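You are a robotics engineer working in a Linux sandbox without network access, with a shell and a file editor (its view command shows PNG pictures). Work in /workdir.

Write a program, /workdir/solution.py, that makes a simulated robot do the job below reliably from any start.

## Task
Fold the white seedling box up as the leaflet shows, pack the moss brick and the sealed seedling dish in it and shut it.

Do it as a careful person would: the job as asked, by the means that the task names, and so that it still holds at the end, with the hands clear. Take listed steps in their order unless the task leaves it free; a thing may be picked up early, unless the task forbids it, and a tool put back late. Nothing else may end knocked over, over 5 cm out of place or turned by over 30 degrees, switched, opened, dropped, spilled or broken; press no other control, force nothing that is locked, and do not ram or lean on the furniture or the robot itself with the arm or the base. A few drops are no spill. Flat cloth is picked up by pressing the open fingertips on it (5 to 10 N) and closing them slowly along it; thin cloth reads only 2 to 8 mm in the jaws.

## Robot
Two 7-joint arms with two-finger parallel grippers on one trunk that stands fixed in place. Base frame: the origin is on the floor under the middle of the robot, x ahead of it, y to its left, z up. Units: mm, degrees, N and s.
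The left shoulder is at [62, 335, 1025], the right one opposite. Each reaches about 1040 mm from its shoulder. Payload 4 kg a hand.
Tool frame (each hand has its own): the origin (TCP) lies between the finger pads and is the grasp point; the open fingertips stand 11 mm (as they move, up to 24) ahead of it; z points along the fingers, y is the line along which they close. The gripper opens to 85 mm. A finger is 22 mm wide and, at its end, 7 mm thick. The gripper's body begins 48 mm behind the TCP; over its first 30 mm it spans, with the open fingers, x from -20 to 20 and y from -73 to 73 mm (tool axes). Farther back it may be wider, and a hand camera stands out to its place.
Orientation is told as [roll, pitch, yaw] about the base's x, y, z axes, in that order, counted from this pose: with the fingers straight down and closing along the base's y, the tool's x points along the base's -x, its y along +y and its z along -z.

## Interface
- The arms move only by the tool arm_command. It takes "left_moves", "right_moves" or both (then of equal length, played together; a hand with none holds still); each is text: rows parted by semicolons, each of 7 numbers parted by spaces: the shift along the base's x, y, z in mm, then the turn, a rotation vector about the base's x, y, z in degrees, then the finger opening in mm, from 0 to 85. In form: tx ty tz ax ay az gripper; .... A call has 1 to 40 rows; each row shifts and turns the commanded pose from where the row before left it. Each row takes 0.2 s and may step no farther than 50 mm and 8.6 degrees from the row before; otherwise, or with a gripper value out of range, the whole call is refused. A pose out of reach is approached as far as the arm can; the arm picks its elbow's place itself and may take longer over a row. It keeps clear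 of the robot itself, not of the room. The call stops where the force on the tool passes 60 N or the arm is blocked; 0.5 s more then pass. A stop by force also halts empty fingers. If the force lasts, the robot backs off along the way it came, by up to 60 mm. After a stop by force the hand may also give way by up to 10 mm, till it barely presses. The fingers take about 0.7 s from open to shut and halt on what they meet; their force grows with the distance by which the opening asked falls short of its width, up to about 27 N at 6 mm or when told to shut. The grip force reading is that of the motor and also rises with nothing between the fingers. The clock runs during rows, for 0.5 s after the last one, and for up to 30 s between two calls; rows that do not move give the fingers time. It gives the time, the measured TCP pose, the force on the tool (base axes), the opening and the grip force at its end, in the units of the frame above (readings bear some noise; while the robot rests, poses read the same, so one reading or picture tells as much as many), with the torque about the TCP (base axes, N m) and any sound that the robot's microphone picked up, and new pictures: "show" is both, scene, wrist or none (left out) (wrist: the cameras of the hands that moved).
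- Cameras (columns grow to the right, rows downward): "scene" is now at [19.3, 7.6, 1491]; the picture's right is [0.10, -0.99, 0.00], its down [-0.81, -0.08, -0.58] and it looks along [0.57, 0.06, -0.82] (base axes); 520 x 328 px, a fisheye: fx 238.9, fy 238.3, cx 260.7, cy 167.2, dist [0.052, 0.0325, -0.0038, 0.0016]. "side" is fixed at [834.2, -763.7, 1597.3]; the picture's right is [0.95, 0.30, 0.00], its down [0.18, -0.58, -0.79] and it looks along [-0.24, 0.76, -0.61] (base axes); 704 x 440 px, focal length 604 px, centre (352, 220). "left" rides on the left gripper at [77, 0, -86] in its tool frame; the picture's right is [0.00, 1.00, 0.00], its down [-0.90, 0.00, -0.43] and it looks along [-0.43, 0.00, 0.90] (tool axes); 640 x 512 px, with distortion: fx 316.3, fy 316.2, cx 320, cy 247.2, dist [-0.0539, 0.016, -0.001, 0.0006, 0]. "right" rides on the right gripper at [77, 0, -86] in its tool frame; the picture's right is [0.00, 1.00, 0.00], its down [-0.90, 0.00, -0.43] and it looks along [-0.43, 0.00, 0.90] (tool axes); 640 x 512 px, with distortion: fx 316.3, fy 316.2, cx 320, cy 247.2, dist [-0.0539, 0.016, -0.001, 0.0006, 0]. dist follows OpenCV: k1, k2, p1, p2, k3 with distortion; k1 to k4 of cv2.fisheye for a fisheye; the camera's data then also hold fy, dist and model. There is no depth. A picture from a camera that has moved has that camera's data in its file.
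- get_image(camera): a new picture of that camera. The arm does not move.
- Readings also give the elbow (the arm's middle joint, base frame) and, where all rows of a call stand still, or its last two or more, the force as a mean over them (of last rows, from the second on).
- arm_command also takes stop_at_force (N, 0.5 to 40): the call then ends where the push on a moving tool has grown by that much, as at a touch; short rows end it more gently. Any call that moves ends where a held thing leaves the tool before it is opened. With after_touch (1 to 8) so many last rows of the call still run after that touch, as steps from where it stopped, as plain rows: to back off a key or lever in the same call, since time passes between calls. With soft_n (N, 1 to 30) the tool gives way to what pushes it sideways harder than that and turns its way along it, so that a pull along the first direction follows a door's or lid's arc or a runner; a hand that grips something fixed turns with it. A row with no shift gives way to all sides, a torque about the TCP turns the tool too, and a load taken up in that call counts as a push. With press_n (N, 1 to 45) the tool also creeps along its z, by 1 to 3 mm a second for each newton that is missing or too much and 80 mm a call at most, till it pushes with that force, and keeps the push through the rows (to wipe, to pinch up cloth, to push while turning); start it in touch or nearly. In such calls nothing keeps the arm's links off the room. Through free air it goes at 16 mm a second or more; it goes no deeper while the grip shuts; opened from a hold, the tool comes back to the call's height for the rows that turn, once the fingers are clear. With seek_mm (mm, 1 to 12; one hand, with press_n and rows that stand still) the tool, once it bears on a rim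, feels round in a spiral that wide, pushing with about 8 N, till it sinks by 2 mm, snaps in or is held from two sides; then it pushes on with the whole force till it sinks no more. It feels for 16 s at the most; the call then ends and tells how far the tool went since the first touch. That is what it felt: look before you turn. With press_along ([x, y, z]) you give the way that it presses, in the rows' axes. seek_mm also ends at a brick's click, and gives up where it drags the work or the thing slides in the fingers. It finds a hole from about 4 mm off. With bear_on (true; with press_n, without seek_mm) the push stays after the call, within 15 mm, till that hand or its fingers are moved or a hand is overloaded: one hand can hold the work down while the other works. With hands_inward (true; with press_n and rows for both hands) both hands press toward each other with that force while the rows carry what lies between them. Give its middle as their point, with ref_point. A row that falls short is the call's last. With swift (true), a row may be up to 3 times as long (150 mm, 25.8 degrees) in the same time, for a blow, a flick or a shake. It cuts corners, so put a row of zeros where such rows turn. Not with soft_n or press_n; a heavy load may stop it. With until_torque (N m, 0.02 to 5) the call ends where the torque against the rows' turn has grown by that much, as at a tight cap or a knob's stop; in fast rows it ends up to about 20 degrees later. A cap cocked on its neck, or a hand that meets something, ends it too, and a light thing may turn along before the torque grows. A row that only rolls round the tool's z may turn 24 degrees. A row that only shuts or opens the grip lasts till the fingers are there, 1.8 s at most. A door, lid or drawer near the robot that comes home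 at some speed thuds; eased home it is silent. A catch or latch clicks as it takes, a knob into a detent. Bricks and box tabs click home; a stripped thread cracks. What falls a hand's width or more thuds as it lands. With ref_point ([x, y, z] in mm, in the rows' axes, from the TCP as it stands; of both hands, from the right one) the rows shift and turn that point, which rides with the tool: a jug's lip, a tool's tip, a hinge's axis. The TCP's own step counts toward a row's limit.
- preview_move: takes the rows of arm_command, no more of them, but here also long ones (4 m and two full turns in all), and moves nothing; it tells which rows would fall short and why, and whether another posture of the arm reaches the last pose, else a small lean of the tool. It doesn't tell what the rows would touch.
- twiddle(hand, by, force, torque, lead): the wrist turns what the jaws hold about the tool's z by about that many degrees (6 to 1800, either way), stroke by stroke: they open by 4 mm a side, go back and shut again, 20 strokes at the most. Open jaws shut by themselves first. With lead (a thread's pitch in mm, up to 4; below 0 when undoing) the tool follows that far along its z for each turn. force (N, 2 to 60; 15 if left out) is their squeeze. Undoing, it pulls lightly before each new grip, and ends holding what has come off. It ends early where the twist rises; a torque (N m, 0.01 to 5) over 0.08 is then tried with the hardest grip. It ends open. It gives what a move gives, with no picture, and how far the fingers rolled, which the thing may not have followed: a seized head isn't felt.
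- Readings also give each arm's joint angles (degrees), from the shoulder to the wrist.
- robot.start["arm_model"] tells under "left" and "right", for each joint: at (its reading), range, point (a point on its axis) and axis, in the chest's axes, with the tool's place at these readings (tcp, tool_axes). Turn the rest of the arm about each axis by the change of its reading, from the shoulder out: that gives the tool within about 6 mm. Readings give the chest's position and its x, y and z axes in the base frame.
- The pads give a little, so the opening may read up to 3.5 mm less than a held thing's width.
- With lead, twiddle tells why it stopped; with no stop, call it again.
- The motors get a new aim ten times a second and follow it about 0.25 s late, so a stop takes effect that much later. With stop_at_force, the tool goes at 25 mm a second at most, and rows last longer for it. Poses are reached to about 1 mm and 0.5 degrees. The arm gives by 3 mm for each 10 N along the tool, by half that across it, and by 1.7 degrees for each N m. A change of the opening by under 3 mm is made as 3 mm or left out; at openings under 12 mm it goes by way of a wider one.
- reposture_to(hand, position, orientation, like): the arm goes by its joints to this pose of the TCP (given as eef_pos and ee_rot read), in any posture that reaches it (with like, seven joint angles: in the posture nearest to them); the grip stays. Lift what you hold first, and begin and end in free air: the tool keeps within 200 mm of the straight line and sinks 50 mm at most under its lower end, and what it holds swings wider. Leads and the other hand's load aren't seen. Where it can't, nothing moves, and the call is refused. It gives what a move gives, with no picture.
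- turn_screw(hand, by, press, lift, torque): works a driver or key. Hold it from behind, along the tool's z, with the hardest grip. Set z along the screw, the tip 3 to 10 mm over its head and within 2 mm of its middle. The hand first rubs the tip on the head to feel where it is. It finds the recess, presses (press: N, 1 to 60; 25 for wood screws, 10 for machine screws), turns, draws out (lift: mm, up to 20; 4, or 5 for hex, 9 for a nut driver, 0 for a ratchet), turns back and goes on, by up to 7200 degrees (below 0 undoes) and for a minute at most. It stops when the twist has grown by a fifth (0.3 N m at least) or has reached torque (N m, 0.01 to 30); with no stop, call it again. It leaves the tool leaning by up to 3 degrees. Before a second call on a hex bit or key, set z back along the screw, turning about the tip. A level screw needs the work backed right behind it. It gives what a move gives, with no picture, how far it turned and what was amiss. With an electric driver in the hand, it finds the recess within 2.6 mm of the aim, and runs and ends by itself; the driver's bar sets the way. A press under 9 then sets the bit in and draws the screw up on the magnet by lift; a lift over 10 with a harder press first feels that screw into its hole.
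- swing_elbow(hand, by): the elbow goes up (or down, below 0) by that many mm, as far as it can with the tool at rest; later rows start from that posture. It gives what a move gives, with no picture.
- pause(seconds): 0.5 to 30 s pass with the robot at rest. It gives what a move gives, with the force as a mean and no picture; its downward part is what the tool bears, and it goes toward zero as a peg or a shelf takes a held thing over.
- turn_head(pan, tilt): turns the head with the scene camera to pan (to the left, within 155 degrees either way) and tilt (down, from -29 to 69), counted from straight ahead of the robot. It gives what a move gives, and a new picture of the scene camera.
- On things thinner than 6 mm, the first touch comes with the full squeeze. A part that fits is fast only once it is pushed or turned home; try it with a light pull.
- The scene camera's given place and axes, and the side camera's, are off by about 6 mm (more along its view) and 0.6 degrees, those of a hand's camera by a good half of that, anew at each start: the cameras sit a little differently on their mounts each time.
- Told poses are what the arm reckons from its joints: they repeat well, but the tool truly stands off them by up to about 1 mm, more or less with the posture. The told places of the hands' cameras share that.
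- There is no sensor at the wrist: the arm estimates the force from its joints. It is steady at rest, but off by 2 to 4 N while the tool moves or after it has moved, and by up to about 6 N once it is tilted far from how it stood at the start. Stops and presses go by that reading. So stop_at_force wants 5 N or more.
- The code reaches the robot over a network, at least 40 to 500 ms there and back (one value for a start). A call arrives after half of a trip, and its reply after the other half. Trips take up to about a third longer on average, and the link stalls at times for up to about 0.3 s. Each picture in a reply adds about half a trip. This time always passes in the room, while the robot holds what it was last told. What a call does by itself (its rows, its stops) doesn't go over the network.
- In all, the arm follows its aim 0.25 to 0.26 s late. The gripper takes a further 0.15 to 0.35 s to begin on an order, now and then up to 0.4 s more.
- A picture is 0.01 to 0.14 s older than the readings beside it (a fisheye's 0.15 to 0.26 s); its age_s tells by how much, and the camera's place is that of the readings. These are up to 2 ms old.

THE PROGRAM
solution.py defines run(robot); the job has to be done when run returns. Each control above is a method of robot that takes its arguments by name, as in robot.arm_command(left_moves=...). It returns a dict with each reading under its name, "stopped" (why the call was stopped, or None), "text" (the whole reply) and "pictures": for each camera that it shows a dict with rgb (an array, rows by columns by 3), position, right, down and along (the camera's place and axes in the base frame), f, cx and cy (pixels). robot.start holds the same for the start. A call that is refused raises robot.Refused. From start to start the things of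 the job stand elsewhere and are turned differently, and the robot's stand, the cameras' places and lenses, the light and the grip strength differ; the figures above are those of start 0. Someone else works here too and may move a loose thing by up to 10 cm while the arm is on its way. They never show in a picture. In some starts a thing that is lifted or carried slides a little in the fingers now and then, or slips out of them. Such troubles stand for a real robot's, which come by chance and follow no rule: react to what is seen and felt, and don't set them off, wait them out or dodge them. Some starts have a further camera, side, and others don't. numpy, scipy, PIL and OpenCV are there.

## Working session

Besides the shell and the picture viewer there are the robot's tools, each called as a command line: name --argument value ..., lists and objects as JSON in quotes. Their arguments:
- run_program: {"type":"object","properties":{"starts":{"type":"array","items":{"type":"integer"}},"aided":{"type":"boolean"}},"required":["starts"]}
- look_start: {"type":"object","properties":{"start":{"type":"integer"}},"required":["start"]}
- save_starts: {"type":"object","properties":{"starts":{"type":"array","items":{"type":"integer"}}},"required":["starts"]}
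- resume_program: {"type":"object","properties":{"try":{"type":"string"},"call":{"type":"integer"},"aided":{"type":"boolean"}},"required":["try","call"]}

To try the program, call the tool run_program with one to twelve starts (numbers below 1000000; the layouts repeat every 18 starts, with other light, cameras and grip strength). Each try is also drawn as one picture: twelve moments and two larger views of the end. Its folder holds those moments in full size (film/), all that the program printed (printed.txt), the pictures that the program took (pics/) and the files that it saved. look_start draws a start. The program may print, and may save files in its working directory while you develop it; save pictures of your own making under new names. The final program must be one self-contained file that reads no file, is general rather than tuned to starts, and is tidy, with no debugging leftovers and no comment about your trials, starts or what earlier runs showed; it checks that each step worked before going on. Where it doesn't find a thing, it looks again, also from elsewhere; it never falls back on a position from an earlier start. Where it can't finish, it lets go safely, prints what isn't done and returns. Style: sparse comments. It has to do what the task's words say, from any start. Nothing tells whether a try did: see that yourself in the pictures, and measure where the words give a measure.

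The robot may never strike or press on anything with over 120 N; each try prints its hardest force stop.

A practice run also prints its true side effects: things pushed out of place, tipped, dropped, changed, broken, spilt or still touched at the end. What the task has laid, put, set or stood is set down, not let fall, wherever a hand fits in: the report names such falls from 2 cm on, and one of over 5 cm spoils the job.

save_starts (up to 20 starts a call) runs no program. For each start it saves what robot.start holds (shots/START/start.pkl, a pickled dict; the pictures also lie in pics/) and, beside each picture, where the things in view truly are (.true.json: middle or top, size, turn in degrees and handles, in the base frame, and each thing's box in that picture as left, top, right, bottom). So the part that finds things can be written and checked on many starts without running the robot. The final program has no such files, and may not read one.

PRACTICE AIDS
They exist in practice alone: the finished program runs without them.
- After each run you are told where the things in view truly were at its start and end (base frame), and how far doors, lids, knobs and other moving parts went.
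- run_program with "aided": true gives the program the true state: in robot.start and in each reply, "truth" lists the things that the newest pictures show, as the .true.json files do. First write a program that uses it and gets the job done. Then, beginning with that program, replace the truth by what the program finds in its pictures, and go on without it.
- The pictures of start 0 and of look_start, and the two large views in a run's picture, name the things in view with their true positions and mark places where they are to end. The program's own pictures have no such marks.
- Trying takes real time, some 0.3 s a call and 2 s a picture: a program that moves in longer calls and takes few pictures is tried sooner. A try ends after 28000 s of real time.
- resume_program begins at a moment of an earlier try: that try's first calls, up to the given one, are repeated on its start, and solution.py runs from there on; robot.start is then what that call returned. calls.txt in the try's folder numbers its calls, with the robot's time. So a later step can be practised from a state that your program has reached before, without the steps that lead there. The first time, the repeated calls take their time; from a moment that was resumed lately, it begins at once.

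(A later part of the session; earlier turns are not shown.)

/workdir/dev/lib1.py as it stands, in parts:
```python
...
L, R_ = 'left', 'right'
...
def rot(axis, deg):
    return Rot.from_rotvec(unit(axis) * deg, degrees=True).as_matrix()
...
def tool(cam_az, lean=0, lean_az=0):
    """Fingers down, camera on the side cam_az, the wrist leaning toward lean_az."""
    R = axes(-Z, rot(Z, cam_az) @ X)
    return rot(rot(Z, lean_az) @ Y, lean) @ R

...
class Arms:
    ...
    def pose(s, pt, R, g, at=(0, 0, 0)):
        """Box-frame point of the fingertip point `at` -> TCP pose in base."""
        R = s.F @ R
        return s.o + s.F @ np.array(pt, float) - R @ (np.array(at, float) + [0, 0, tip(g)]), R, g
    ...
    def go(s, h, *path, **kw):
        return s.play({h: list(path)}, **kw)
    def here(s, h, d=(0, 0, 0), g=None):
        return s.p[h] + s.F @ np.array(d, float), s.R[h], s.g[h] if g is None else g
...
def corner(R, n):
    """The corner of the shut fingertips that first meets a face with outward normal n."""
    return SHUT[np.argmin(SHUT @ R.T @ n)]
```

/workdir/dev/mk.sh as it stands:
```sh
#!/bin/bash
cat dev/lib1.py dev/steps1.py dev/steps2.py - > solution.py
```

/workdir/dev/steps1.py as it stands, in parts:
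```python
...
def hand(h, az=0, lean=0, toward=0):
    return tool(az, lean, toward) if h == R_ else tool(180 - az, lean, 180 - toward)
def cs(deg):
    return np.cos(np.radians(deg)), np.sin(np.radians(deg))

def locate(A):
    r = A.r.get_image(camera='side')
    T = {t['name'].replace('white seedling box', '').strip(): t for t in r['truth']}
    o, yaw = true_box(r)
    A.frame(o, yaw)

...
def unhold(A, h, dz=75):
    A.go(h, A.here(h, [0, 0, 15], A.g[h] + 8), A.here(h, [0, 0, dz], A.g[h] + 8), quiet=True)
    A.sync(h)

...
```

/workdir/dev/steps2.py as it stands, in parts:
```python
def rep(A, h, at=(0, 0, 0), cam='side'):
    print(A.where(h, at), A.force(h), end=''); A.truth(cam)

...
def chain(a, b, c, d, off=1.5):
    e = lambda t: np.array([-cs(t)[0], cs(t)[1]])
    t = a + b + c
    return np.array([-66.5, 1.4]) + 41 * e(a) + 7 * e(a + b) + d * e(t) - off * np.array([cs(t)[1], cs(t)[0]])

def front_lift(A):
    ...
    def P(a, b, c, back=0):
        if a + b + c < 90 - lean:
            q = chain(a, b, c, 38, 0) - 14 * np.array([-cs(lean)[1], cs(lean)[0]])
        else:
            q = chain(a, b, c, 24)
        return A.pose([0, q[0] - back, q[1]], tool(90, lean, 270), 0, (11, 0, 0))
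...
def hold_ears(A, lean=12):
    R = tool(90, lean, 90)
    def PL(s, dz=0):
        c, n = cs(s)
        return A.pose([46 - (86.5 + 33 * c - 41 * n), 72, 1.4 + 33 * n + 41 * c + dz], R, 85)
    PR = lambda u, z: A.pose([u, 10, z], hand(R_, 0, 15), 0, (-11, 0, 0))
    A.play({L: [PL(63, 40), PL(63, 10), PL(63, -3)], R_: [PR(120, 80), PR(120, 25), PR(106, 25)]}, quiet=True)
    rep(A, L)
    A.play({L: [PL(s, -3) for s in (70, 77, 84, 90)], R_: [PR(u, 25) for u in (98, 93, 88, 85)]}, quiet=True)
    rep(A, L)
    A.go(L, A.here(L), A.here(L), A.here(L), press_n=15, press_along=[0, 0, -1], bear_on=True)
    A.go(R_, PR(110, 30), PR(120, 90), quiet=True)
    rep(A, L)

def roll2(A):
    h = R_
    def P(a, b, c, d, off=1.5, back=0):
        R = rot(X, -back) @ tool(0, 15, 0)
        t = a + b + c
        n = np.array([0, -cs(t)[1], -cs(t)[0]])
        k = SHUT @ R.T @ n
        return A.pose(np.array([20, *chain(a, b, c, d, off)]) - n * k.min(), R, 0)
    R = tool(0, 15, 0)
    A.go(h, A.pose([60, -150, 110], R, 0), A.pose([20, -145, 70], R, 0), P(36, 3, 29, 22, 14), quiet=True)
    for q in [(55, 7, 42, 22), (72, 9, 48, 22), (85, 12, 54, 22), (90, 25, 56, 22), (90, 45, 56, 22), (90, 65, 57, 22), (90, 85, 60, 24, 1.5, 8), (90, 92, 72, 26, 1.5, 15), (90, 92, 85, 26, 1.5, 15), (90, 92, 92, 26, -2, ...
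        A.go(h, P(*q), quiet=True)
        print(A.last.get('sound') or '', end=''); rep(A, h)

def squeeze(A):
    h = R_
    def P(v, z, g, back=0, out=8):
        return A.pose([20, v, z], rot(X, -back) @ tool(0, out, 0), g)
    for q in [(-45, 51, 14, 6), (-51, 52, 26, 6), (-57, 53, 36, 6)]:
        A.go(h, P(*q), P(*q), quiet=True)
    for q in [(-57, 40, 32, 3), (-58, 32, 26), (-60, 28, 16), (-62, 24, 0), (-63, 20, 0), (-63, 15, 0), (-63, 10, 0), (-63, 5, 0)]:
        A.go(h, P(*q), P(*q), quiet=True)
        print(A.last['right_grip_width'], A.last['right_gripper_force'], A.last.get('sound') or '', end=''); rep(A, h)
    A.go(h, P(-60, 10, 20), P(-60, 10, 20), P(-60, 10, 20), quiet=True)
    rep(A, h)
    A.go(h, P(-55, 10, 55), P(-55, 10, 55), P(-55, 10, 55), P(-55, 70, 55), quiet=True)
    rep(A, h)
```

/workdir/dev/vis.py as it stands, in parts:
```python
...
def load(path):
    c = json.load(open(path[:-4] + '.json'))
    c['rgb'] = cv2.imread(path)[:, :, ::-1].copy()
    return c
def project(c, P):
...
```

resume_program --try "runs/033_start13" --call 104 --aided true

```text
start 13: the program ran to its end; ended at 145 s after 24 calls; force stops 0; side effects: seedling box right back ear is still touched; seedling box left back ear is still touched; picture: runs/035_start13/film.png
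truly, at the start (base frame, mm): white seedling box middle [478.0, 129.0, 741.0], turned -78.0 degrees; moss brick middle [712.0, -54.0, 748.0], turned 27.0 degrees; white seedling box inside top [479.0, 129.0, 743.0], turned -78.0 degrees; sealed seedling dish middle [546.0, -74.0, 748.0], turned 115.0 degrees; white seedling box right side middle [500.0, 24.0, 741.0], turned to 0.0 degrees (shut 90.0, open 0.0); red vent plug middle [728.0, -170.0, 750.0], turned 135.0 degrees; white seedling box right front ear middle [413.0, 6.0, 741.0], turned to -0.0 degrees (shut 90.0, open 0.0); white seedling box left side middle [456.0, 234.0, 741.0], turned to 0.0 degrees (shut 90.0, open 0.0); white seedling box right back ear middle [584.0, 42.0, 741.0], turned to 0.0 degrees (shut 90.0, open 0.0); white seedling box left back ear middle [541.0, 251.0, 741.0], turned to 0.0 degrees (shut 90.0, open 0.0); white seedling box left front ear middle [369.0, 216.0, 741.0], turned to -0.0 degrees (shut 90.0, open 0.0); white seedling box back wall middle [563.0, 147.0, 741.0], turned to -0.0 degrees (shut 90.0, open 0.0); red vent plug middle [774.0, -216.0, 750.0], turned 135.0 degrees; white seedling box left lid wing middle [626.0, 259.0, 741.0], turned to 0.0 degrees (shut 90.0, open 0.0); white seedling box front wall middle [392.0, 111.0, 741.0], turned to -0.0 degrees (shut 90.0, open 0.0); white seedling box right lid wing middle [666.0, 69.0, 741.0], turned to 0.0 degrees (shut 90.0, open 0.0)
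truly, at the end (base frame, mm): white seedling box middle [484.0, 136.0, 746.0], turned -83.0 degrees; moss brick middle [712.0, -54.0, 748.0], turned 27.0 degrees; white seedling box inside top [486.0, 136.0, 747.0], turned -83.0 degrees; sealed seedling dish middle [546.0, -74.0, 748.0], turned 115.0 degrees; white seedling box back wall middle [571.0, 146.0, 741.0], turned to 3.6 degrees (shut 90.0, open 0.0); white seedling box inner wall middle [414.0, 127.0, 796.0], turned to 78.9 degrees (shut 90.0, open 0.0); white seedling box wall top middle [395.0, 125.0, 787.0], turned to 28.5 degrees (shut 90.0, open 0.0); white seedling box right front ear middle [429.0, 68.0, 769.0], turned to 88.2 degrees (shut 90.0, open 0.0); white seedling box right back ear middle [563.0, 81.0, 761.0], turned to 72.3 degrees (shut 90.0, open 0.0); white seedling box front wall middle [407.0, 126.0, 767.0], turned to 52.3 degrees (shut 90.0, open 0.0); white seedling box left back ear middle [543.0, 206.0, 761.0], turned to 83.2 degrees (shut 90.0, open 0.0); white seedling box lid middle [652.0, 156.0, 742.0], turned to -0.0 degrees (shut 90.0, open 0.0); white seedling box right side middle [496.0, 50.0, 766.0], turned to 91.6 degrees (shut 90.0, open 0.0); white seedling box left front ear middle [415.0, 187.0, 769.0], turned to 88.4 degrees (shut 90.0, open 0.0); white seedling box left side middle [475.0, 221.0, 766.0], turned to 92.2 degrees (shut 90.0, open 0.0); white seedling box right lid wing middle [666.0, 60.0, 742.0], turned to 0.0 degrees (shut 90.0, open 0.0)
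truly, parts that move: white seedling box right side turns from 90 (shut) to 0 (open) degrees: 0 at the start, 0 to 92.3 on the way, 91.6 at the end; white seedling box right front ear turns from 90 (shut) to 0 (open) degrees: -0 at the start, -0 to 90.2 on the way, 88.2 at the end; white seedling box left side turns from 90 (shut) to 0 (open) degrees: 0 at the start, 0 to 92.3 on the way, 92.2 at the end; white seedling box right back ear turns from 90 (shut) to 0 (open) degrees: 0 at the start, 0 to 72.3 on the way, 72.3 at the end; white seedling box left back ear turns from 90 (shut) to 0 (open) degrees: 0 at the start, 0 to 83.2 on the way, 83.2 at the end; white seedling box left front ear turns from 90 (shut) to 0 (open) degrees: -0 at the start, -0 to 90.2 on the way, 88.4 at the end; white seedling box back wall turns from 90 (shut) to 0 (open) degrees: -0 at the start, -0 to 3.6 on the way, 3.6 at the end; white seedling box left lid wing turns from 90 (shut) to 0 (open) degrees: 0 at the start, 0 to 0 on the way, 0 at the end
32.0 0.1 [ 20.3 -56.5  39. ] [ 0.5 -2.1  6.5]   T ([483.0, 134.0, 741.0], -82.0, 0) FRONT 90 INNER 102 Lbe 80 Lfe 90 Ls 92 Rbe 71 Rfe 90 Rs 92 TOP 16
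26.0 0.7 [ 20.8 -57.5  31.6] [1.7 0.3 5. ]   T ([483.0, 134.0, 741.0], -82.0, 0) FRONT 88 INNER 117 Lbe 80 Lfe 90 Ls 92 Rbe 71 Rfe 90 Rs 92 TOP 15
15.6 17.4 [ 21.1 -60.3  27.6] [ 3.1 -1.9  6.8]   T ([483.0, 134.0, 741.0], -82.0, 0) FRONT 91 INNER 140 Lbe 80 Lfe 90 Ls 92 Rbe 71 Rfe 90 Rs 92 TOP 12
right t 136.2 tip [ 21.  -60.6  23.6] err [ 1.1  1.4 -0.4] F [0.7 0.  1.4] g 16.8 stopped in row 2 (right hand): the held thing left the tool; the comma 
16.8 21.9 [ 21.  -60.6  23.6] [0.7 0.  1.4]   T ([482.0, 133.0, 741.0], -82.0, 0) FRONT 91 INNER 139 Lbe 79 Lfe 90 Ls 92 Rbe 70 Rfe 90 Rs 92 TOP 16
16.0 21.2 [ 21.1 -61.   23.6] [3.8 0.6 6.9]   T ([482.0, 133.0, 741.0], -82.0, 0) FRONT 91 INNER 138 Lbe 79 Lfe 90 Ls 92 Rbe 70 Rfe 90 Rs 92 TOP 18
15.6 22.1 [ 20.9 -61.2  23.3] [ 5.9 -1.8 15. ]   T ([482.0, 133.0, 741.0], -82.0, 0) FRONT 91 INNER 137 Lbe 79 Lfe 90 Ls 92 Rbe 70 Rfe 90 Rs 92 TOP 21
12.8 21.9 [ 20.4 -62.9  19.7] [10.4 -8.5 32. ]   T ([482.0, 133.0, 741.0], -82.0, 0) FRONT 91 INNER 130 Lbe 79 Lfe 90 Ls 92 Rbe 70 Rfe 90 Rs 92 TOP 40
9.2 21.4 [ 15.  -62.    4.7] [ 4.7 -5.3 31.4]   T ([484.0, 136.0, 741.0], -83.0, 0) FRONT 91 INNER 121 Lbe 83 Lfe 90 Ls 92 Rbe 72 Rfe 90 Rs 92 TOP 58
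[ 14.6 -60.1   1.3] [-0.3 -0.8 15.1]   T ([484.0, 136.0, 741.0], -83.0, 0) FRONT 91 INNER 121 Lbe 83 Lfe 90 Ls 92 Rbe 72 Rfe 90 Rs 92 TOP 57
[ 23.8 -55.6  59.8] [ 1.4 -1.8  0.5]   T ([484.0, 136.0, 746.0], -83.0, 4) BACK 4 FRONT 52 INNER 79 Lbe 83 Lfe 88 Ls 92 Rbe 72 Rfe 88 Rs 92 TOP 28
```

```bash
cd /workdir; for r in 016 017 018 019 020 021 022 023 024 025; do echo "== $r"; sed 's/Lbe.*Rs [0-9]*//; s/T (\[.*\], [-0-9.]*, [0-9]*)//' runs/${r}_start13/printed.txt | cut -c1-110 | head -12; done; sed -n '/^def front/,$p' runs/024_start13/solution.py | head -40
```

```text
== 016
left t 87.7 tip [-29.3  10.7   6.4] err [ 0.6  0.7 -4.3] F [-1.1 -3.9 27.2] g 52.0  
right t 89.5 tip [  14.8 -167.7   -0.5] err [-0.3 -0.7  1.5] F [ 3.3 -1.9  6.3] g 0.0  
right t 92.6 tip [  15.8 -161.6   12.2] err [ 0.6  4.8 -1.8] F [  1.  -10.8  -0.9] g 0.0  
[  15.9 -150.6   12. ] [  1.  -10.8  -0.9]    FRONT 5 INNER 3  TOP 4
[  16.2 -149.1   16.4] [  4.3 -11.4  -0.1]    FRONT 6 INNER 5  TOP 6
[  16.5 -145.7   18.7] [  4.1 -14.    0.5]    FRONT 6 INNER 7  TOP 8
[  16.9 -140.1   18.8] [  4.6 -17.2   3.8]    FRONT 3 INNER 10  TOP 10
[  16.6 -134.2   20.2] [  5.1 -23.9   7.7]    INNER 15  TOP 14
[  15.3 -120.2   20.4] [  8.7 -30.9  12.6]    INNER 18  TOP 13
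[  10.9 -101.5   26.2] [-1.8 -7.7  2.6]    FRONT 8 INNER 60  TOP 18
[ 13.4 -86.5  20.3] [  2.6 -10.1   1.9]    FRONT 7 INNER 64  TOP 18
[ 13.5 -85.7  18.8] [  0.9 -13.3   4.8]    FRONT 5 INNER 72  TOP 18
== 017
left t 86.9 tip [-36.2  22.7   8. ] err [ 4.4  2.6 -3.5] F [ 4.9 -0.  27.5] g 52.0  
right t 88.7 tip [  15.3 -168.6    2.4] err [ 0.2 -1.6  4.4] F [ 3.4 -4.9 11. ] g 0.0  
right t 92.4 tip [  15.7 -130.2   55.6] err [ 0.6 16.7  0.3] F [ 0.9 -0.9  0. ] g 0.0  
[  15.6 -119.2   55.6] [ 0.9 -0.9  0. ]    
[  15.7 -170.    49.3] [ 1.1 -0.   1.3]    
[ 14.3 -68.   76.1] [ 0.9 -1.9  0.7]    
[ 14.5 -60.   74.1] [ 1.2 -1.   0.4]    
[ 14.4 -51.6  71.5] [ 1.7 -1.4 -0.6]    
[ 14.3 -44.5  66.1] [ 1. -1.  1.]    
[ 14.3 -39.4  59.8] [ 0.8 -0.8  1.9]    
[ 14.4 -35.4  52.5] [ 1.2 -0.8 -0.3]    
[ 14.3 -34.7  43.7] [ 0.4 -1.4  2.1]    
== 018
left t 87.8 tip [-27.4   5.4   6.6] err [ 0.6  0.5 -4. ] F [-1.7 -4.5 29.6] g 31.2  
right t 89.0 tip [  15.1 -168.2   -0.5] err [-0.  -1.2  1.5] F [ 2.4 -1.7  8.9] g 0.0  
right t 92.8 tip [  15.8 -137.4   54.3] err [ 0.8  9.5 -1. ] F [ 0.5 -0.4 -0.1] g 0.0  
[  15.8 -126.4   54.2] [ 0.5 -0.4 -0.1]    
[  15.5 -169.7   50.5] [ 1.9 -0.4  0.1]    
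[ 14.8 -68.2  76.6] [ 0.8 -1.4  0.6]    
[ 14.3 -60.4  73.9] [ 1.2 -0.9  0.8]    
[ 14.  -52.5  71.2] [ 2.2 -2.1 -0.1]    
[ 14.5 -45.6  66.3] [ 0.4 -0.4  1.1]    
[ 14.8 -40.3  59.9] [ 0.7 -0.7  2.1]    
[ 14.8 -36.3  52.2] [ 1.2 -1.8  0.7]    
[ 14.4 -35.4  43.8] [ 0.6 -0.9  3.2]    
== 019
left t 87.8 tip [-27.4   5.4   6.6] err [ 0.6  0.5 -4. ] F [-1.7 -4.5 29.6] g 31.2  
right t 89.4 tip [  14.8 -164.    -0.4] err [-0.3 -6.7  0.6] F [  1.5 -10.7   4.9] g 0.0  
right t 92.8 tip [  15.9 -139.2   55.2] err [ 0.8 -2.2 -0.1] F [ 1.1  0.1 -0.7] g 0.0  
[  15.9 -128.2   55.1] [ 1.1  0.1 -0.7]    FRONT 3 
[  14.9 -170.1   49.9] [ 1.2  0.6 -0.1]    FRONT 3 
[ 14.8 -68.   75.9] [ 2.5 -0.8  1.7]    FRONT 3 
[ 15.1 -60.3  73.3] [ 0.9 -1.2  2.3]    FRONT 3 
[ 15.  -51.1  70.9] [ 1.3 -1.5  2.3]    FRONT 3 
[ 15.5 -44.4  66.2] [ 1.4 -0.7  0.8]    FRONT 3 
[ 15.3 -39.7  59.6] [ 1.3 -2.1 -0.3]    FRONT 3 
[ 15.5 -35.4  51.6] [ 1.2 -0.8 -0.4]    FRONT 3 
[ 15.1 -33.9  43.8] [ 0.4 -1.7  2.3]    FRONT 3 
== 020
left t 87.6 tip [-27.4   4.7   6.6] err [ 0.6 -0.3 -4. ] F [-2.5 -3.4 30.6] g 31.6  
[  15.8 -141.3   38.8] [ 3.3 -9.4  1.4]    FRONT 15 INNER 12  TOP 14
[  15.5 -164.7   46.2] [-0.4 -0.   0.2]    
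[  14.1 -125.8   55.4] [ 0.9 -1.5  2. ]    FRONT 4 
[  15.8 -169.9   45.2] [ 1.9 -0.8  1.6]    FRONT 4 
[ 14.7 -68.8  75.8] [ 2.  -0.6  0.5]    FRONT 4 
[ 14.5 -59.7  72.7] [ 2.9 -1.   0.9]    FRONT 4 
[ 14.8 -51.8  70.6] [ 0.3 -2.2  0.9]    FRONT 4 
[ 14.9 -45.5  65.4] [ 0.8 -1.2  0.7]    FRONT 4 
[ 15.  -39.7  58.9] [ 1.7 -1.3  1.7]    FRONT 4 
[ 15.3 -36.2  52.1] [ 0.7 -0.   2. ]    FRONT 4 
[ 15.3 -34.3  43.7] [ 1.  -1.1  1.8]    FRONT 4 
== 021
left t 87.8 tip [-27.4   5.4   6.6] err [ 0.6  0.5 -4. ] F [-1.7 -4.5 29.6] g 31.2  
[  14.3 -152.9   -0.5] [  3.3 -17.3   8.3]    
[  15.7 -149.8   15.2] [  3.4 -13.7  -0.5]    FRONT 4 INNER 6  TOP 6
[  16.4 -135.9   32.5] [  2.8 -13.7   5.9]    INNER 25  TOP 25
[  15.8 -112.1   39.8] [ 2.5 -0.4  2.3]    INNER 21  TOP 7
[  15.1 -169.5   47. ] [1.6 0.7 0.6]    INNER 21  TOP 7
== 022
[  14.7 -100.1   62.6] [ 1.1 -5.8  3.1]    FRONT 34 INNER 44  TOP 22
[ 15.  -79.9  72. ] [ 0.6 -4.5  1.2]    FRONT 54 INNER 40  TOP 20
[ 14.6 -63.8  72.7] [ 1.8 -7.2  3.6]    FRONT 67 INNER 41  TOP 20
[ 14.5 -58.4  70.2] [  5.8 -21.1   9.9]    FRONT 67 INNER 45  TOP 22
[ 15.4 -26.7  61.4] [1.5 1.5 0.6]    FRONT 32 INNER 25  TOP 7
[ 14.1 -33.6  52.4] [0.2 0.1 1.4]    FRONT 32 INNER 25  TOP 7
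[ 15.4 -32.6  41. ] [ 1.4 -2.   2. ]    FRONT 32 INNER 25  TOP 7
[ 14.7 -34.6  31.5] [ 0.9 -1.1  0.9]    FRONT 32 INNER 25  TOP 7
[ 15.2 -40.6  22.5] [0.8 0.5 2. ]    FRONT 32 INNER 25  TOP 7
== 023
left t 89.3 tip [ 0.6 -4.3  7. ] err [ 0.7  0.3 -4.5] F [-5.1 -5.9 35.1] g 47.2  
[  -1.  -153.    -0.5] [  3.2 -14.5   9.4]    
[  -0.2 -149.    15.3] [  1.1 -16.2   1.7]    FRONT 4 INNER 6  TOP 6
[  -0.1 -131.1   37.3] [  3.2 -10.6   6.7]    INNER 22  TOP 37
[   0.  -168.9   39.2] [ 0.6 -0.2 -0.6]    INNER 6  TOP 13
[   0.  -103.1   66.7] [ 0.7 -2.2 -0.8]    INNER 7  TOP 14
[ -0.7 -80.8  68.8] [ 1.  -0.8  1.1]    INNER 7  TOP 14
[ -0.4 -61.9  71.1] [ 2.7 -0.9  1.1]    INNER 7  TOP 14
[ -0.6 -48.5  68. ] [ 2.  -2.   0.9]    INNER 7  TOP 14
[ -0.3 -40.8  60.7] [ 1.3 -1.5  2.1]    INNER 7  TOP 14
[ -0.8 -35.3  51.3] [ 2.2 -1.7  2.2]    INNER 7  TOP 14
[ -1.7 -28.5  44.7] [ 2.4 -4.4  8.1]    INNER 7  TOP 14
== 024
[ -0.7 -54.7  68.7] [ 1.4 -3.1  3.7]    FRONT 82 INNER 16  TOP 31
[  -0.1 -135.3   61.9] [0.9 0.5 1.1]    FRONT 39 INNER 8  TOP 15
[ -0.3 -92.3  68.3] [ 0.7 -3.9  0.2]    FRONT 64 INNER 9  TOP 18
[ -0.4 -75.2  70.6] [ 1.8 -2.8  0.3]    FRONT 75 INNER 10  TOP 20
[ -0.5 -51.3  69.2] [ 1.  -3.2  2.3]    FRONT 90 INNER 12  TOP 23
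[ -0.8 -40.   63.5] [ 1.9 -3.4  5.5]    FRONT 98 INNER 13  TOP 26
[ -1.  -33.7  56.7] [ 2.3 -2.2  7.5]    FRONT 102 INNER 17  TOP 33
[ -1.2 -27.4  50.6] [  6.1 -10.1  15.2]    FRONT 106 INNER 18  TOP 40
[ -2.  -25.8  42.5] [  4.8 -10.1  26.5]    FRONT 109 INNER 18  TOP 56
[ -0.  -30.6  16.8] [-0.5  5.4 14.2]    FRONT 103 INNER 12  TOP 117
== 025
[66.1  1.2 23.4] [5.2 0.1 5.8]    Rs 134
[-67.    0.8  23.5] [-3.3 -1.5  5. ]    Ls 134 Rs 68
    Ls 68 Rfe 153 Rs 66
    Ls 68 Rbe 153 Rfe 78 Rs 64
    Lfe 151 Ls 66 Rbe 79 Rfe 78 Rs 63
    
    
left t 88.6 tip [ 0.9 -3.9  6.9] err [ 1.1  0.6 -4.6] F [-4.3 -6.7 36.2] g 46.8  
[  -0.7 -148.5   12.4] [  1.5 -16.2   0.3]    FRONT 4 INNER 5  TOP 5
[  -0.8 -137.2   28.9] [  5.8 -19.3  10.4]    INNER 28  TOP 17
[  -1.  -113.3   34.8] [ 1.2 -5.1  2.1]    FRONT 5 INNER 64  TOP 15
[   0.4 -172.4   40.1] [0.6 0.1 0.1]    INNER 29  TOP 3
def front_pry(A):
    h = R_
    at = (11, 0, 0)
    P = lambda v, z, lean=0: A.pose([0, v, z], tool(90, lean, 270), 0, at)
    A.go(h, P(-165, 90), quiet=True)
    hold_back(A, L)
    A.go(h, P(-162, 8), P(-158, -1.5), P(-152, -1.5), P(-143, -1.5), quiet=True)
    rep(A, h, at)
    arc = lambda t: np.array([0, -44 * cs(t)[0], 44 * cs(t)[1]])
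    t0 = 0
    for ts, dn in (((0, 0, 0, 4, 10, 18, 26), 0), ((32, 38, 44, 50, 56), 24)):
        A.go(h, *[A.here(h, arc(t) - arc(t0)) for t in ts], press_n=16, press_along=list(A.F @ [0, cs(dn)[0], -cs(dn)[1]]), quiet=True)
        t0 = ts[-1]
        rep(A, h, at)
    A.go(h, P(-150, 40), P(-175, 40), quiet=True); A.sync(h)
    rep(A, h, at)

def chain(a, b, c, d, off=1.5):
    e = lambda t: np.array([-cs(t)[0], cs(t)[1]])
    t = a + b + c
    return np.array([-66.5, 1.4]) + 41 * e(a) + 7 * e(a + b) + d * e(t) - off * np.array([cs(t)[1], cs(t)[0]])

def front_raise(A):
    h = R_
    at = (11, 0, 0)
    P = lambda v, z, lean=0: A.pose([0, v, z], tool(90, lean, 270), 0, at)
    A.go(h, P(-165, 1), P(-150, 1), *[P(*(chain(a, 20, 15, 38) - [0, 18])) for a in (0, 10, 20, 30, 40, 50)], P(*chain(70, 22, 17, 22)), P(*chain(88, 22, 17, 22)), quiet=True)
    rep(A, h, at)
    A.go(h, P(-100, 62), P(-135, 62), quiet=True)
    rep(A, h, at)

def roll(A):
    h = R_
    g = 36
    sy = np.sign((tool(0) @ Y)[1])
    P = lambda v, z, g=g, o=7: A.pose([0, v, z], tool(0), g, (0, sy * (g / 2 + o), 0))
    at = (0, sy * (g / 2 + 7), 0)
    A.go(h, P(-145, 62), P(-135, 50), *[P(*chain(a, 22, 17, 27)) for a in (45, 55)], quiet=True)
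    rep(A, h, at)
    for q in [(70, 22, 17), (88, 22, 20), (92, 30, 30), (92, 45, 35), (92, 60, 40), (92, 70, 50), (92, 80, 60)]:
```

```bash
cd /workdir; sed -n 90,96p runs/033_start13/calls.txt; python3 - <<'E'
s=open('dev/steps2.py').read()
i=s.index("    for q in [(55, 7, 42, 22)"); j=s.index('def squeeze')
s=s[:i]+'''    for q in [(55, 7, 42, 16), (72, 9, 48, 9), (87, 12, 52, 4), (90, 28, 52, 9, -1), (90, 42, 52, 17, -2), (90, 58, 52, 24, -2), (90, 75, 52, 30, -2), (90, 92, 52, 35, -2, 8), (90, 95, 66, 36, -1, 15), (90, 92, 80, 35, -1, 15), (90, 92, 90, 35, -3, 15)]:
        A.go(h, P(*q), quiet=True)
        print(A.last.get('sound') or '', end=''); rep(A, h)

'''+s[j:]
open('dev/steps2.py','w').write(s)
E
dev/mk.sh <<'E'
def run(robot):
    A = Arms(robot)
    A.g = {L: 85, R_: 0}
    locate(A)
    roll2(A)
    robot.get_image(camera='right')
    A.go(R_, A.here(R_, [0, 10, 10]), A.here(R_, [0, 15, 80]), quiet=True)
    rep(A, R_)
E
```

```text
90 117.0 s arm_command
91 118.4 s arm_command
92 118.5 s get_image
93 118.6 s get_image
94 120.9 s arm_command
95 121.9 s arm_command
96 122.0 s get_image
```

resume_program --try "runs/033_start13" --call 93 --aided true

```text
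start 13: the program ran to its end; ended at 134 s after 27 calls; force stops 0; side effects: seedling box right back ear is still touched; seedling box left back ear is still touched; picture: runs/036_start13/film.png
truly, at the start (base frame, mm): white seedling box middle [478.0, 129.0, 741.0], turned -78.0 degrees; moss brick middle [712.0, -54.0, 748.0], turned 27.0 degrees; white seedling box inside top [479.0, 129.0, 743.0], turned -78.0 degrees; sealed seedling dish middle [546.0, -74.0, 748.0], turned 115.0 degrees; white seedling box right side middle [500.0, 24.0, 741.0], turned to 0.0 degrees (shut 90.0, open 0.0); red vent plug middle [728.0, -170.0, 750.0], turned 135.0 degrees; white seedling box right front ear middle [413.0, 6.0, 741.0], turned to -0.0 degrees (shut 90.0, open 0.0); white seedling box left side middle [456.0, 234.0, 741.0], turned to 0.0 degrees (shut 90.0, open 0.0); white seedling box right back ear middle [584.0, 42.0, 741.0], turned to 0.0 degrees (shut 90.0, open 0.0); white seedling box left back ear middle [541.0, 251.0, 741.0], turned to 0.0 degrees (shut 90.0, open 0.0); white seedling box left front ear middle [369.0, 216.0, 741.0], turned to -0.0 degrees (shut 90.0, open 0.0); white seedling box back wall middle [563.0, 147.0, 741.0], turned to -0.0 degrees (shut 90.0, open 0.0); red vent plug middle [774.0, -216.0, 750.0], turned 135.0 degrees; white seedling box left lid wing middle [626.0, 259.0, 741.0], turned to 0.0 degrees (shut 90.0, open 0.0); white seedling box front wall middle [392.0, 111.0, 741.0], turned to -0.0 degrees (shut 90.0, open 0.0); white seedling box right lid wing middle [666.0, 69.0, 741.0], turned to 0.0 degrees (shut 90.0, open 0.0)
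truly, at the end (base frame, mm): white seedling box middle [473.0, 132.0, 743.0], turned -82.0 degrees; moss brick middle [712.0, -54.0, 748.0], turned 27.0 degrees; white seedling box inside top [475.0, 132.0, 744.0], turned -82.0 degrees; sealed seedling dish middle [546.0, -74.0, 748.0], turned 115.0 degrees; white seedling box back wall middle [560.0, 143.0, 741.0], turned to 1.2 degrees (shut 90.0, open 0.0); white seedling box right back ear middle [557.0, 77.0, 761.0], turned to 58.1 degrees (shut 90.0, open 0.0); white seedling box left back ear middle [536.0, 205.0, 761.0], turned to 69.3 degrees (shut 90.0, open 0.0); white seedling box lid middle [641.0, 154.0, 741.0], turned to -0.1 degrees (shut 90.0, open 0.0); white seedling box inner wall middle [391.0, 121.0, 797.0], turned to 76.4 degrees (shut 90.0, open 0.0); white seedling box right front ear middle [419.0, 64.0, 763.0], turned to 90.0 degrees (shut 90.0, open 0.0); white seedling box wall top middle [379.0, 119.0, 779.0], turned to 3.7 degrees (shut 90.0, open 0.0); white seedling box right side middle [485.0, 47.0, 763.0], turned to 92.2 degrees (shut 90.0, open 0.0); white seedling box front wall middle [394.0, 121.0, 760.0], turned to 49.8 degrees (shut 90.0, open 0.0); white seedling box left side middle [462.0, 217.0, 763.0], turned to 92.2 degrees (shut 90.0, open 0.0); white seedling box left front ear middle [403.0, 183.0, 763.0], turned to 90.0 degrees (shut 90.0, open 0.0); white seedling box right lid wing middle [656.0, 58.0, 742.0], turned to 0.0 degrees (shut 90.0, open 0.0)
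truly, parts that move: white seedling box right side turns from 90 (shut) to 0 (open) degrees: 0 at the start, 0 to 92.3 on the way, 92.2 at the end; white seedling box right front ear turns from 90 (shut) to 0 (open) degrees: -0 at the start, -0 to 90 on the way, 90 at the end; white seedling box left side turns from 90 (shut) to 0 (open) degrees: 0 at the start, 0 to 92.3 on the way, 92.2 at the end; white seedling box right back ear turns from 90 (shut) to 0 (open) degrees: 0 at the start, 0 to 78.7 on the way, 58.1 at the end; white seedling box left back ear turns from 90 (shut) to 0 (open) degrees: 0 at the start, 0 to 80.1 on the way, 69.3 at the end; white seedling box left front ear turns from 90 (shut) to 0 (open) degrees: -0 at the start, -0 to 90 on the way, 90 at the end; white seedling box back wall turns from 90 (shut) to 0 (open) degrees: -0 at the start, -0 to 1.9 on the way, 1.2 at the end; white seedling box left lid wing turns from 90 (shut) to 0 (open) degrees: 0 at the start, 0 to 0 on the way, 0 at the end
[  18.6 -104.3   61.8] [ 2.8 -4.4  4.4]   T ([483.0, 134.0, 741.0], -82.0, 0) FRONT 32 INNER 60 Lbe 79 Lfe 88 Ls 92 Rbe 71 Rfe 86 Rs 91 TOP 13
[ 18.2 -83.1  62.3] [ 1.6 -4.4  4.7]   T ([483.0, 134.0, 741.0], -82.0, 0) FRONT 45 INNER 72 Lbe 79 Lfe 88 Ls 92 Rbe 71 Rfe 88 Rs 92 TOP 15
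[ 18.2 -67.9  59.6] [ 2.  -3.3  5.4]   T ([483.0, 134.0, 741.0], -82.0, 0) FRONT 57 INNER 82 Lbe 79 Lfe 88 Ls 92 Rbe 71 Rfe 88 Rs 92 TOP 15
[ 18.  -55.7  54.2] [ 0.3 -3.3  5. ]   T ([483.0, 134.0, 741.0], -82.0, 0) FRONT 69 INNER 88 Lbe 80 Lfe 89 Ls 92 Rbe 71 Rfe 89 Rs 92 TOP 15
[ 18.2 -45.   49.9] [ 1.8 -2.8  4.2]   T ([483.0, 134.0, 741.0], -82.0, 0) FRONT 81 INNER 90 Lbe 80 Lfe 89 Ls 92 Rbe 71 Rfe 89 Rs 92 TOP 15
[ 18.2 -36.9  42.8] [ 1.9 -2.4  4.9]   T ([483.0, 134.0, 741.0], -82.0, 0) FRONT 90 INNER 97 Lbe 80 Lfe 90 Ls 92 Rbe 71 Rfe 90 Rs 92 TOP 15
[ 19.1 -32.4  31.6] [ 0.5 -2.2  5.3]   T ([483.0, 134.0, 741.0], -82.0, 0) FRONT 89 INNER 113 Lbe 79 Lfe 90 Ls 92 Rbe 71 Rfe 90 Rs 92 TOP 14
[ 18.3 -31.1  21.4] [-0.   1.1  7.9]   T ([483.0, 134.0, 741.0], -82.0, 0) FRONT 84 INNER 123 Lbe 79 Lfe 90 Ls 92 Rbe 70 Rfe 90 Rs 92 TOP 12
[ 19.2 -38.5  11.1] [1.6 4.2 4.1]   T ([481.0, 133.0, 741.0], -82.0, 0) FRONT 90 INNER 137 Lbe 77 Lfe 90 Ls 92 Rbe 68 Rfe 90 Rs 92 TOP 13
[ 19.3 -42.   10.6] [1.2 5.  2.4]   T ([478.0, 132.0, 741.0], -82.0, 0) FRONT 90 INNER 138 Lbe 75 Lfe 90 Ls 92 Rbe 65 Rfe 90 Rs 92 TOP 13
[ 18.7 -47.5   9.8] [0.3 5.9 5.5]   T ([474.0, 132.0, 741.0], -82.0, 0) FRONT 91 INNER 139 Lbe 70 Lfe 90 Ls 92 Rbe 59 Rfe 90 Rs 92 TOP 14
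[ 19.9 -36.9  85.7] [ 2.1 -0.4  1.6]   T ([473.0, 132.0, 743.0], -82.0, 1) FRONT 50 INNER 76 Lbe 69 Lfe 90 Ls 92 Rbe 58 Rfe 90 Rs 92 TOP 4
```

```bash
cd /workdir; python3 - <<'E'
s=open('dev/steps2.py').read()
i=s.index("def roll2"); j=s.index('def squeeze')
s=s[:i]+'''def roll2(A):
    h = R_
    def P(a, b, c, d, off=1.5, back=15):
        R = rot(X, -back) @ tool(0, 12, 0)
        t = a + b + c
        n = np.array([0, -cs(t)[1], -cs(t)[0]])
        k = corner(R, n)
        return A.pose([10, *chain(a, b, c, d, off)], R, 0, (0, *k[1:])) if 0 else A.pose([10 + (R @ k)[0], *chain(a, b, c, d, off)], R, 0, k)
    R = tool(0, 12, 0)
    A.go(h, A.pose([60, -150, 110], R, 0), A.pose([10, -150, 80], R, 0), P(36, 3, 29, 33, 14, 0), quiet=True)
    for q in [(55, 7, 42, 31, 1.5, 0), (72, 9, 47, 30, 1.5, 0), (88, 11, 50, 28, 1.5, 5), (90, 10, 50, 13), (90, 20, 56, 12, -1), (90, 32, 58, 14, -3), (90, 46, 58, 17, -3), (90, 62, 58, 12, -3), (90, 78, 58, 19, -2), (90, 92, 58, 26, -1), (90, 95, 70, 26, 0), (90, 92, 82, 26, 0), (90, 92, 90, 26, -2)]:
        A.go(h, P(*q), quiet=True)
        print(A.last.get('sound') or '', end=''); rep(A, h)

'''+s[j:]
open('dev/steps2.py','w').write(s)
E
dev/mk.sh <<'E'
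def run(robot):
    A = Arms(robot)
    A.g = {L: 85, R_: 0}
    locate(A)
    A.go(L, A.here(L), A.here(L), A.here(L), A.here(L), press_n=24, press_along=[0, 0, -1], bear_on=True)
    locate(A)
    roll2(A)
    robot.get_image(camera='right'); robot.get_image(camera='left')
    A.go(R_, A.here(R_, [0, 10, 10]), A.here(R_, [0, 15, 80]), quiet=True)
    rep(A, R_)
E
```

```text
(no output)
```

resume_program --try "runs/033_start13" --call 93 --aided true

```text
start 13: the program ran to its end; ended at 138 s after 34 calls; force stops 0; side effects: seedling box right back ear is still touched; seedling box left back ear is still touched; picture: runs/037_start13/film.png
truly, at the start (base frame, mm): white seedling box middle [478.0, 129.0, 741.0], turned -78.0 degrees; moss brick middle [712.0, -54.0, 748.0], turned 27.0 degrees; white seedling box inside top [479.0, 129.0, 743.0], turned -78.0 degrees; sealed seedling dish middle [546.0, -74.0, 748.0], turned 115.0 degrees; white seedling box right side middle [500.0, 24.0, 741.0], turned to 0.0 degrees (shut 90.0, open 0.0); red vent plug middle [728.0, -170.0, 750.0], turned 135.0 degrees; white seedling box right front ear middle [413.0, 6.0, 741.0], turned to -0.0 degrees (shut 90.0, open 0.0); white seedling box left side middle [456.0, 234.0, 741.0], turned to 0.0 degrees (shut 90.0, open 0.0); white seedling box right back ear middle [584.0, 42.0, 741.0], turned to 0.0 degrees (shut 90.0, open 0.0); white seedling box left back ear middle [541.0, 251.0, 741.0], turned to 0.0 degrees (shut 90.0, open 0.0); white seedling box left front ear middle [369.0, 216.0, 741.0], turned to -0.0 degrees (shut 90.0, open 0.0); white seedling box back wall middle [563.0, 147.0, 741.0], turned to -0.0 degrees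 (shut 90.0, open 0.0); red vent plug middle [774.0, -216.0, 750.0], turned 135.0 degrees; white seedling box left lid wing middle [626.0, 259.0, 741.0], turned to 0.0 degrees (shut 90.0, open 0.0); white seedling box front wall middle [392.0, 111.0, 741.0], turned to -0.0 degrees (shut 90.0, open 0.0); white seedling box right lid wing middle [666.0, 69.0, 741.0], turned to 0.0 degrees (shut 90.0, open 0.0)
truly, at the end (base frame, mm): white seedling box middle [483.0, 134.0, 743.0], turned -82.0 degrees; moss brick middle [712.0, -54.0, 748.0], turned 27.0 degrees; white seedling box inside top [485.0, 134.0, 744.0], turned -82.0 degrees; sealed seedling dish middle [546.0, -74.0, 748.0], turned 115.0 degrees; white seedling box back wall middle [569.0, 147.0, 741.0], turned to 1.5 degrees (shut 90.0, open 0.0); white seedling box right back ear middle [563.0, 81.0, 761.0], turned to 69.8 degrees (shut 90.0, open 0.0); white seedling box left back ear middle [542.0, 206.0, 761.0], turned to 77.7 degrees (shut 90.0, open 0.0); white seedling box lid middle [650.0, 159.0, 742.0], turned to -0.0 degrees (shut 90.0, open 0.0); white seedling box right front ear middle [424.0, 64.0, 764.0], turned to 76.5 degrees (shut 90.0, open 0.0); white seedling box right side middle [496.0, 49.0, 764.0], turned to 92.2 degrees (shut 90.0, open 0.0); white seedling box left side middle [471.0, 219.0, 764.0], turned to 92.2 degrees (shut 90.0, open 0.0); white seedling box left front ear middle [409.0, 184.0, 764.0], turned to 82.7 degrees (shut 90.0, open 0.0); white seedling box front wall middle [397.0, 121.0, 745.0], turned to 0.8 degrees (shut 90.0, open 0.0); white seedling box right lid wing middle [667.0, 63.0, 742.0], turned to 0.1 degrees (shut 90.0, open 0.0); white seedling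 box wall top middle [373.0, 118.0, 747.0], turned to 3.8 degrees (shut 90.0, open 0.0); white seedling box left lid wing middle [639.0, 255.0, 742.0], turned to 0.0 degrees (shut 90.0, open 0.0)
truly, parts that move: white seedling box right side turns from 90 (shut) to 0 (open) degrees: 0 at the start, 0 to 92.2 on the way, 92.2 at the end; white seedling box right front ear turns from 90 (shut) to 0 (open) degrees: -0 at the start, -0 to 78 on the way, 76.5 at the end; white seedling box left side turns from 90 (shut) to 0 (open) degrees: 0 at the start, 0 to 92.2 on the way, 92.2 at the end; white seedling box right back ear turns from 90 (shut) to 0 (open) degrees: 0 at the start, 0 to 72.3 on the way, 69.8 at the end; white seedling box left back ear turns from 90 (shut) to 0 (open) degrees: 0 at the start, 0 to 78.8 on the way, 77.7 at the end; white seedling box left front ear turns from 90 (shut) to 0 (open) degrees: -0 at the start, -0 to 87.9 on the way, 82.7 at the end; white seedling box back wall turns from 90 (shut) to 0 (open) degrees: -0 at the start, -0 to 3.9 on the way, 1.5 at the end; white seedling box left lid wing turns from 90 (shut) to 0 (open) degrees: 0 at the start, 0 to 0 on the way, 0 at the end
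left t 120.2 tip [ 1.6 78.9 15.8] err [ 2.3  2.1 -6.1] F [-1.5  2.  17.2] g 88.0  
[ 10.2 -99.9  67.9] [ 0.8 -1.7  1.1]   T ([483.0, 134.0, 746.0], -82.0, 4) BACK 4 FRONT 4 INNER 29 Lbe 79 Lfe 83 Ls 92 Rbe 70 Rfe 77 Rs 92 TOP 4
[ 10.2 -76.1  67.4] [ 2.2 -0.8  0.1]   T ([483.0, 134.0, 746.0], -82.0, 4) BACK 4 FRONT 4 INNER 29 Lbe 79 Lfe 83 Ls 92 Rbe 70 Rfe 77 Rs 92 TOP 4
[  9.8 -50.8  67.6] [1.8 0.1 0.9]   T ([483.0, 134.0, 746.0], -82.0, 4) BACK 4 FRONT 4 INNER 29 Lbe 78 Lfe 83 Ls 92 Rbe 70 Rfe 77 Rs 92 TOP 4
[ 10.4 -67.8  56.8] [ 1.8 -1.1  0.8]   T ([483.0, 134.0, 746.0], -82.0, 4) BACK 4 FRONT 4 INNER 29 Lbe 78 Lfe 83 Ls 92 Rbe 70 Rfe 77 Rs 92 TOP 4
[  9.9 -58.8  54.3] [ 0.5 -1.6  1.7]   T ([483.0, 134.0, 746.0], -82.0, 4) BACK 4 FRONT 4 INNER 29 Lbe 78 Lfe 83 Ls 92 Rbe 70 Rfe 77 Rs 92 TOP 4
[ 10.  -54.8  49. ] [ 0.9 -1.6  3.2]   T ([483.0, 134.0, 746.0], -82.0, 4) BACK 4 FRONT 4 INNER 29 Lbe 78 Lfe 83 Ls 92 Rbe 70 Rfe 77 Rs 92 TOP 4
[ 10.4 -51.5  44.2] [ 1.4 -0.5  2.1]   T ([483.0, 134.0, 746.0], -82.0, 4) BACK 4 FRONT 4 INNER 29 Lbe 78 Lfe 83 Ls 92 Rbe 70 Rfe 77 Rs 92 TOP 4
[  9.9 -43.9  37.5] [ 1.4 -1.   0.8]   T ([483.0, 134.0, 746.0], -82.0, 4) BACK 4 FRONT 4 INNER 29 Lbe 78 Lfe 83 Ls 92 Rbe 70 Rfe 77 Rs 92 TOP 4
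[ 10.2 -40.7  28.5] [ 1.4 -0.6  1.2]   T ([483.0, 134.0, 746.0], -82.0, 4) BACK 4 FRONT 4 INNER 29 Lbe 78 Lfe 83 Ls 92 Rbe 70 Rfe 77 Rs 92 TOP 4
[  9.6 -35.4  12. ] [ 2.1 -1.   0.9]   T ([483.0, 134.0, 745.0], -82.0, 3) BACK 4 FRONT 4 INNER 29 Lbe 78 Lfe 83 Ls 92 Rbe 70 Rfe 77 Rs 92 TOP 4
[ 10.  -40.9   9.5] [2.3 2.1 1.7]   T ([483.0, 134.0, 744.0], -82.0, 2) BACK 2 FRONT 2 INNER 29 Lbe 78 Lfe 83 Ls 92 Rbe 70 Rfe 76 Rs 92 TOP 4
[ 10.5 -45.4   8.6] [1.2 1.  0.4]   T ([483.0, 134.0, 743.0], -82.0, 1) BACK 2 INNER 29 Lbe 78 Lfe 83 Ls 92 Rbe 70 Rfe 76 Rs 92 TOP 4
[  9.9 -50.3   8.4] [-0.   1.3  0.5]   T ([483.0, 134.0, 743.0], -82.0, 1) INNER 29 Lbe 78 Lfe 83 Ls 92 Rbe 70 Rfe 76 Rs 92 TOP 4
[ 11.1 -35.7  88.1] [1.8 0.3 0.8]   T ([483.0, 134.0, 743.0], -82.0, 1) INNER 29 Lbe 78 Lfe 83 Ls 92 Rbe 70 Rfe 76 Rs 92 TOP 4
```

```bash
cd /workdir; cat > dev/view.py <<'E'
import cv2,numpy as np,glob,sys
sys.path.insert(0,'dev'); import vis
run=sorted(glob.glob('runs/%s_*'%sys.argv[1]))[0]
ctr=[float(x) for x in sys.argv[2].split(',')]
ims=[]
for spec in sys.argv[3:]:
    cam,i=spec.split(':'); f=sorted(glob.glob(run+'/pics/*%s.png'%cam))[int(i)]
    im=cv2.imread(f)
    if cam in('side','scene'):
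        p=vis.project(vis.load(f),ctr[:2]+[770]); x,y=int(p[0]),int(p[1]); w=int(ctr[2]) if len(ctr)>2 else 110
        if cam=='scene': w//=2
        im=cv2.copyMakeBorder(im,300,300,300,300,0)[y+300-int(w*.8):y+300+int(w*.8),x+300-w:x+300+w]
    ims.append(cv2.resize(im,(560,448),interpolation=cv2.INTER_CUBIC))
n=3 if len(ims)>4 else 2
while len(ims)%n: ims.append(ims[0]*0)
cv2.imwrite('tmp/a.png',np.vstack([np.hstack(ims[i:i+n]) for i in range(0,len(ims),n)]))
E
python3 dev/view.py 037 486,129 side:3 left:-1
```

```text
(no output)
```

View /workdir/tmp/a.png

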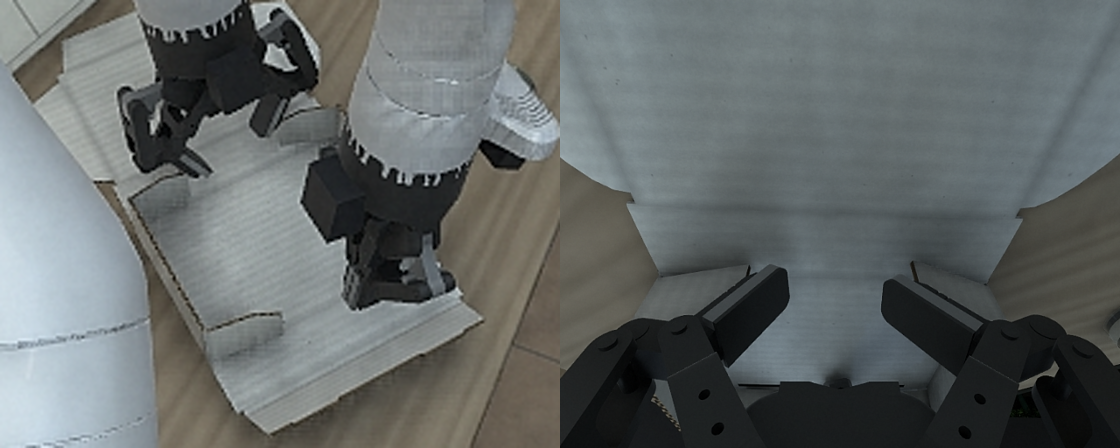

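```bash
cd /workdir; python3 - <<'E'
s=open('dev/steps2.py').read()
s=s.replace("A.go(h, A.pose([60, -150, 110], R, 0), A.pose([10, -150, 80], R, 0), P(36, 3, 29, 33, 14, 0), quiet=True)","A.go(h, A.pose([80, -150, 120], R, 0), A.pose([10, -175, 80], R, 0), A.pose([10, -172, 40], R, 0), P(26, 3, 29, 24, 8, 0), P(40, 5, 38, 28, 1.5, 0), quiet=True)")
s=s.replace("A.pose([46 - (86.5 + 33 * c - 41 * n), 72,","A.pose([46 - (86.5 + 33 * c - 41 * n), 72 - (s - 63) / 3,")
s=s.replace("press_n=15, press_along=[0, 0, -1], bear_on=True)\n    A.go(R_, PR(110","press_n=20, press_along=[0, 0, -1], bear_on=True)\n    A.go(R_, PR(110")
s=s.replace("        A.go(h, P(*q), quiet=True)\n        rep(A, h)\n    A.go(h, P(55, 6, 40)","        A.go(h, P(*q), quiet=True)\n    A.go(h, P(55, 6, 40)")
open('dev/steps2.py','w').write(s)
E
dev/mk.sh <<'E'
def run(robot):
    A = Arms(robot)
    A.g = {L: 44, R_: 0}
    locate(A)
    front_lift(A)
    A.go(R_, A.pose([130, -20, 110], hand(R_, 0, 15), 0), quiet=True)
    unhold(A, L, 80)
    locate(A)
    hold_ears(A)
    locate(A)
    roll2(A)
    robot.get_image(camera='left'); robot.get_image(camera='right')
    A.go(R_, A.here(R_, [0, 10, 10]), A.here(R_, [0, 15, 80]), quiet=True)
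    rep(A, R_)
E
```

```text
(no output)
```

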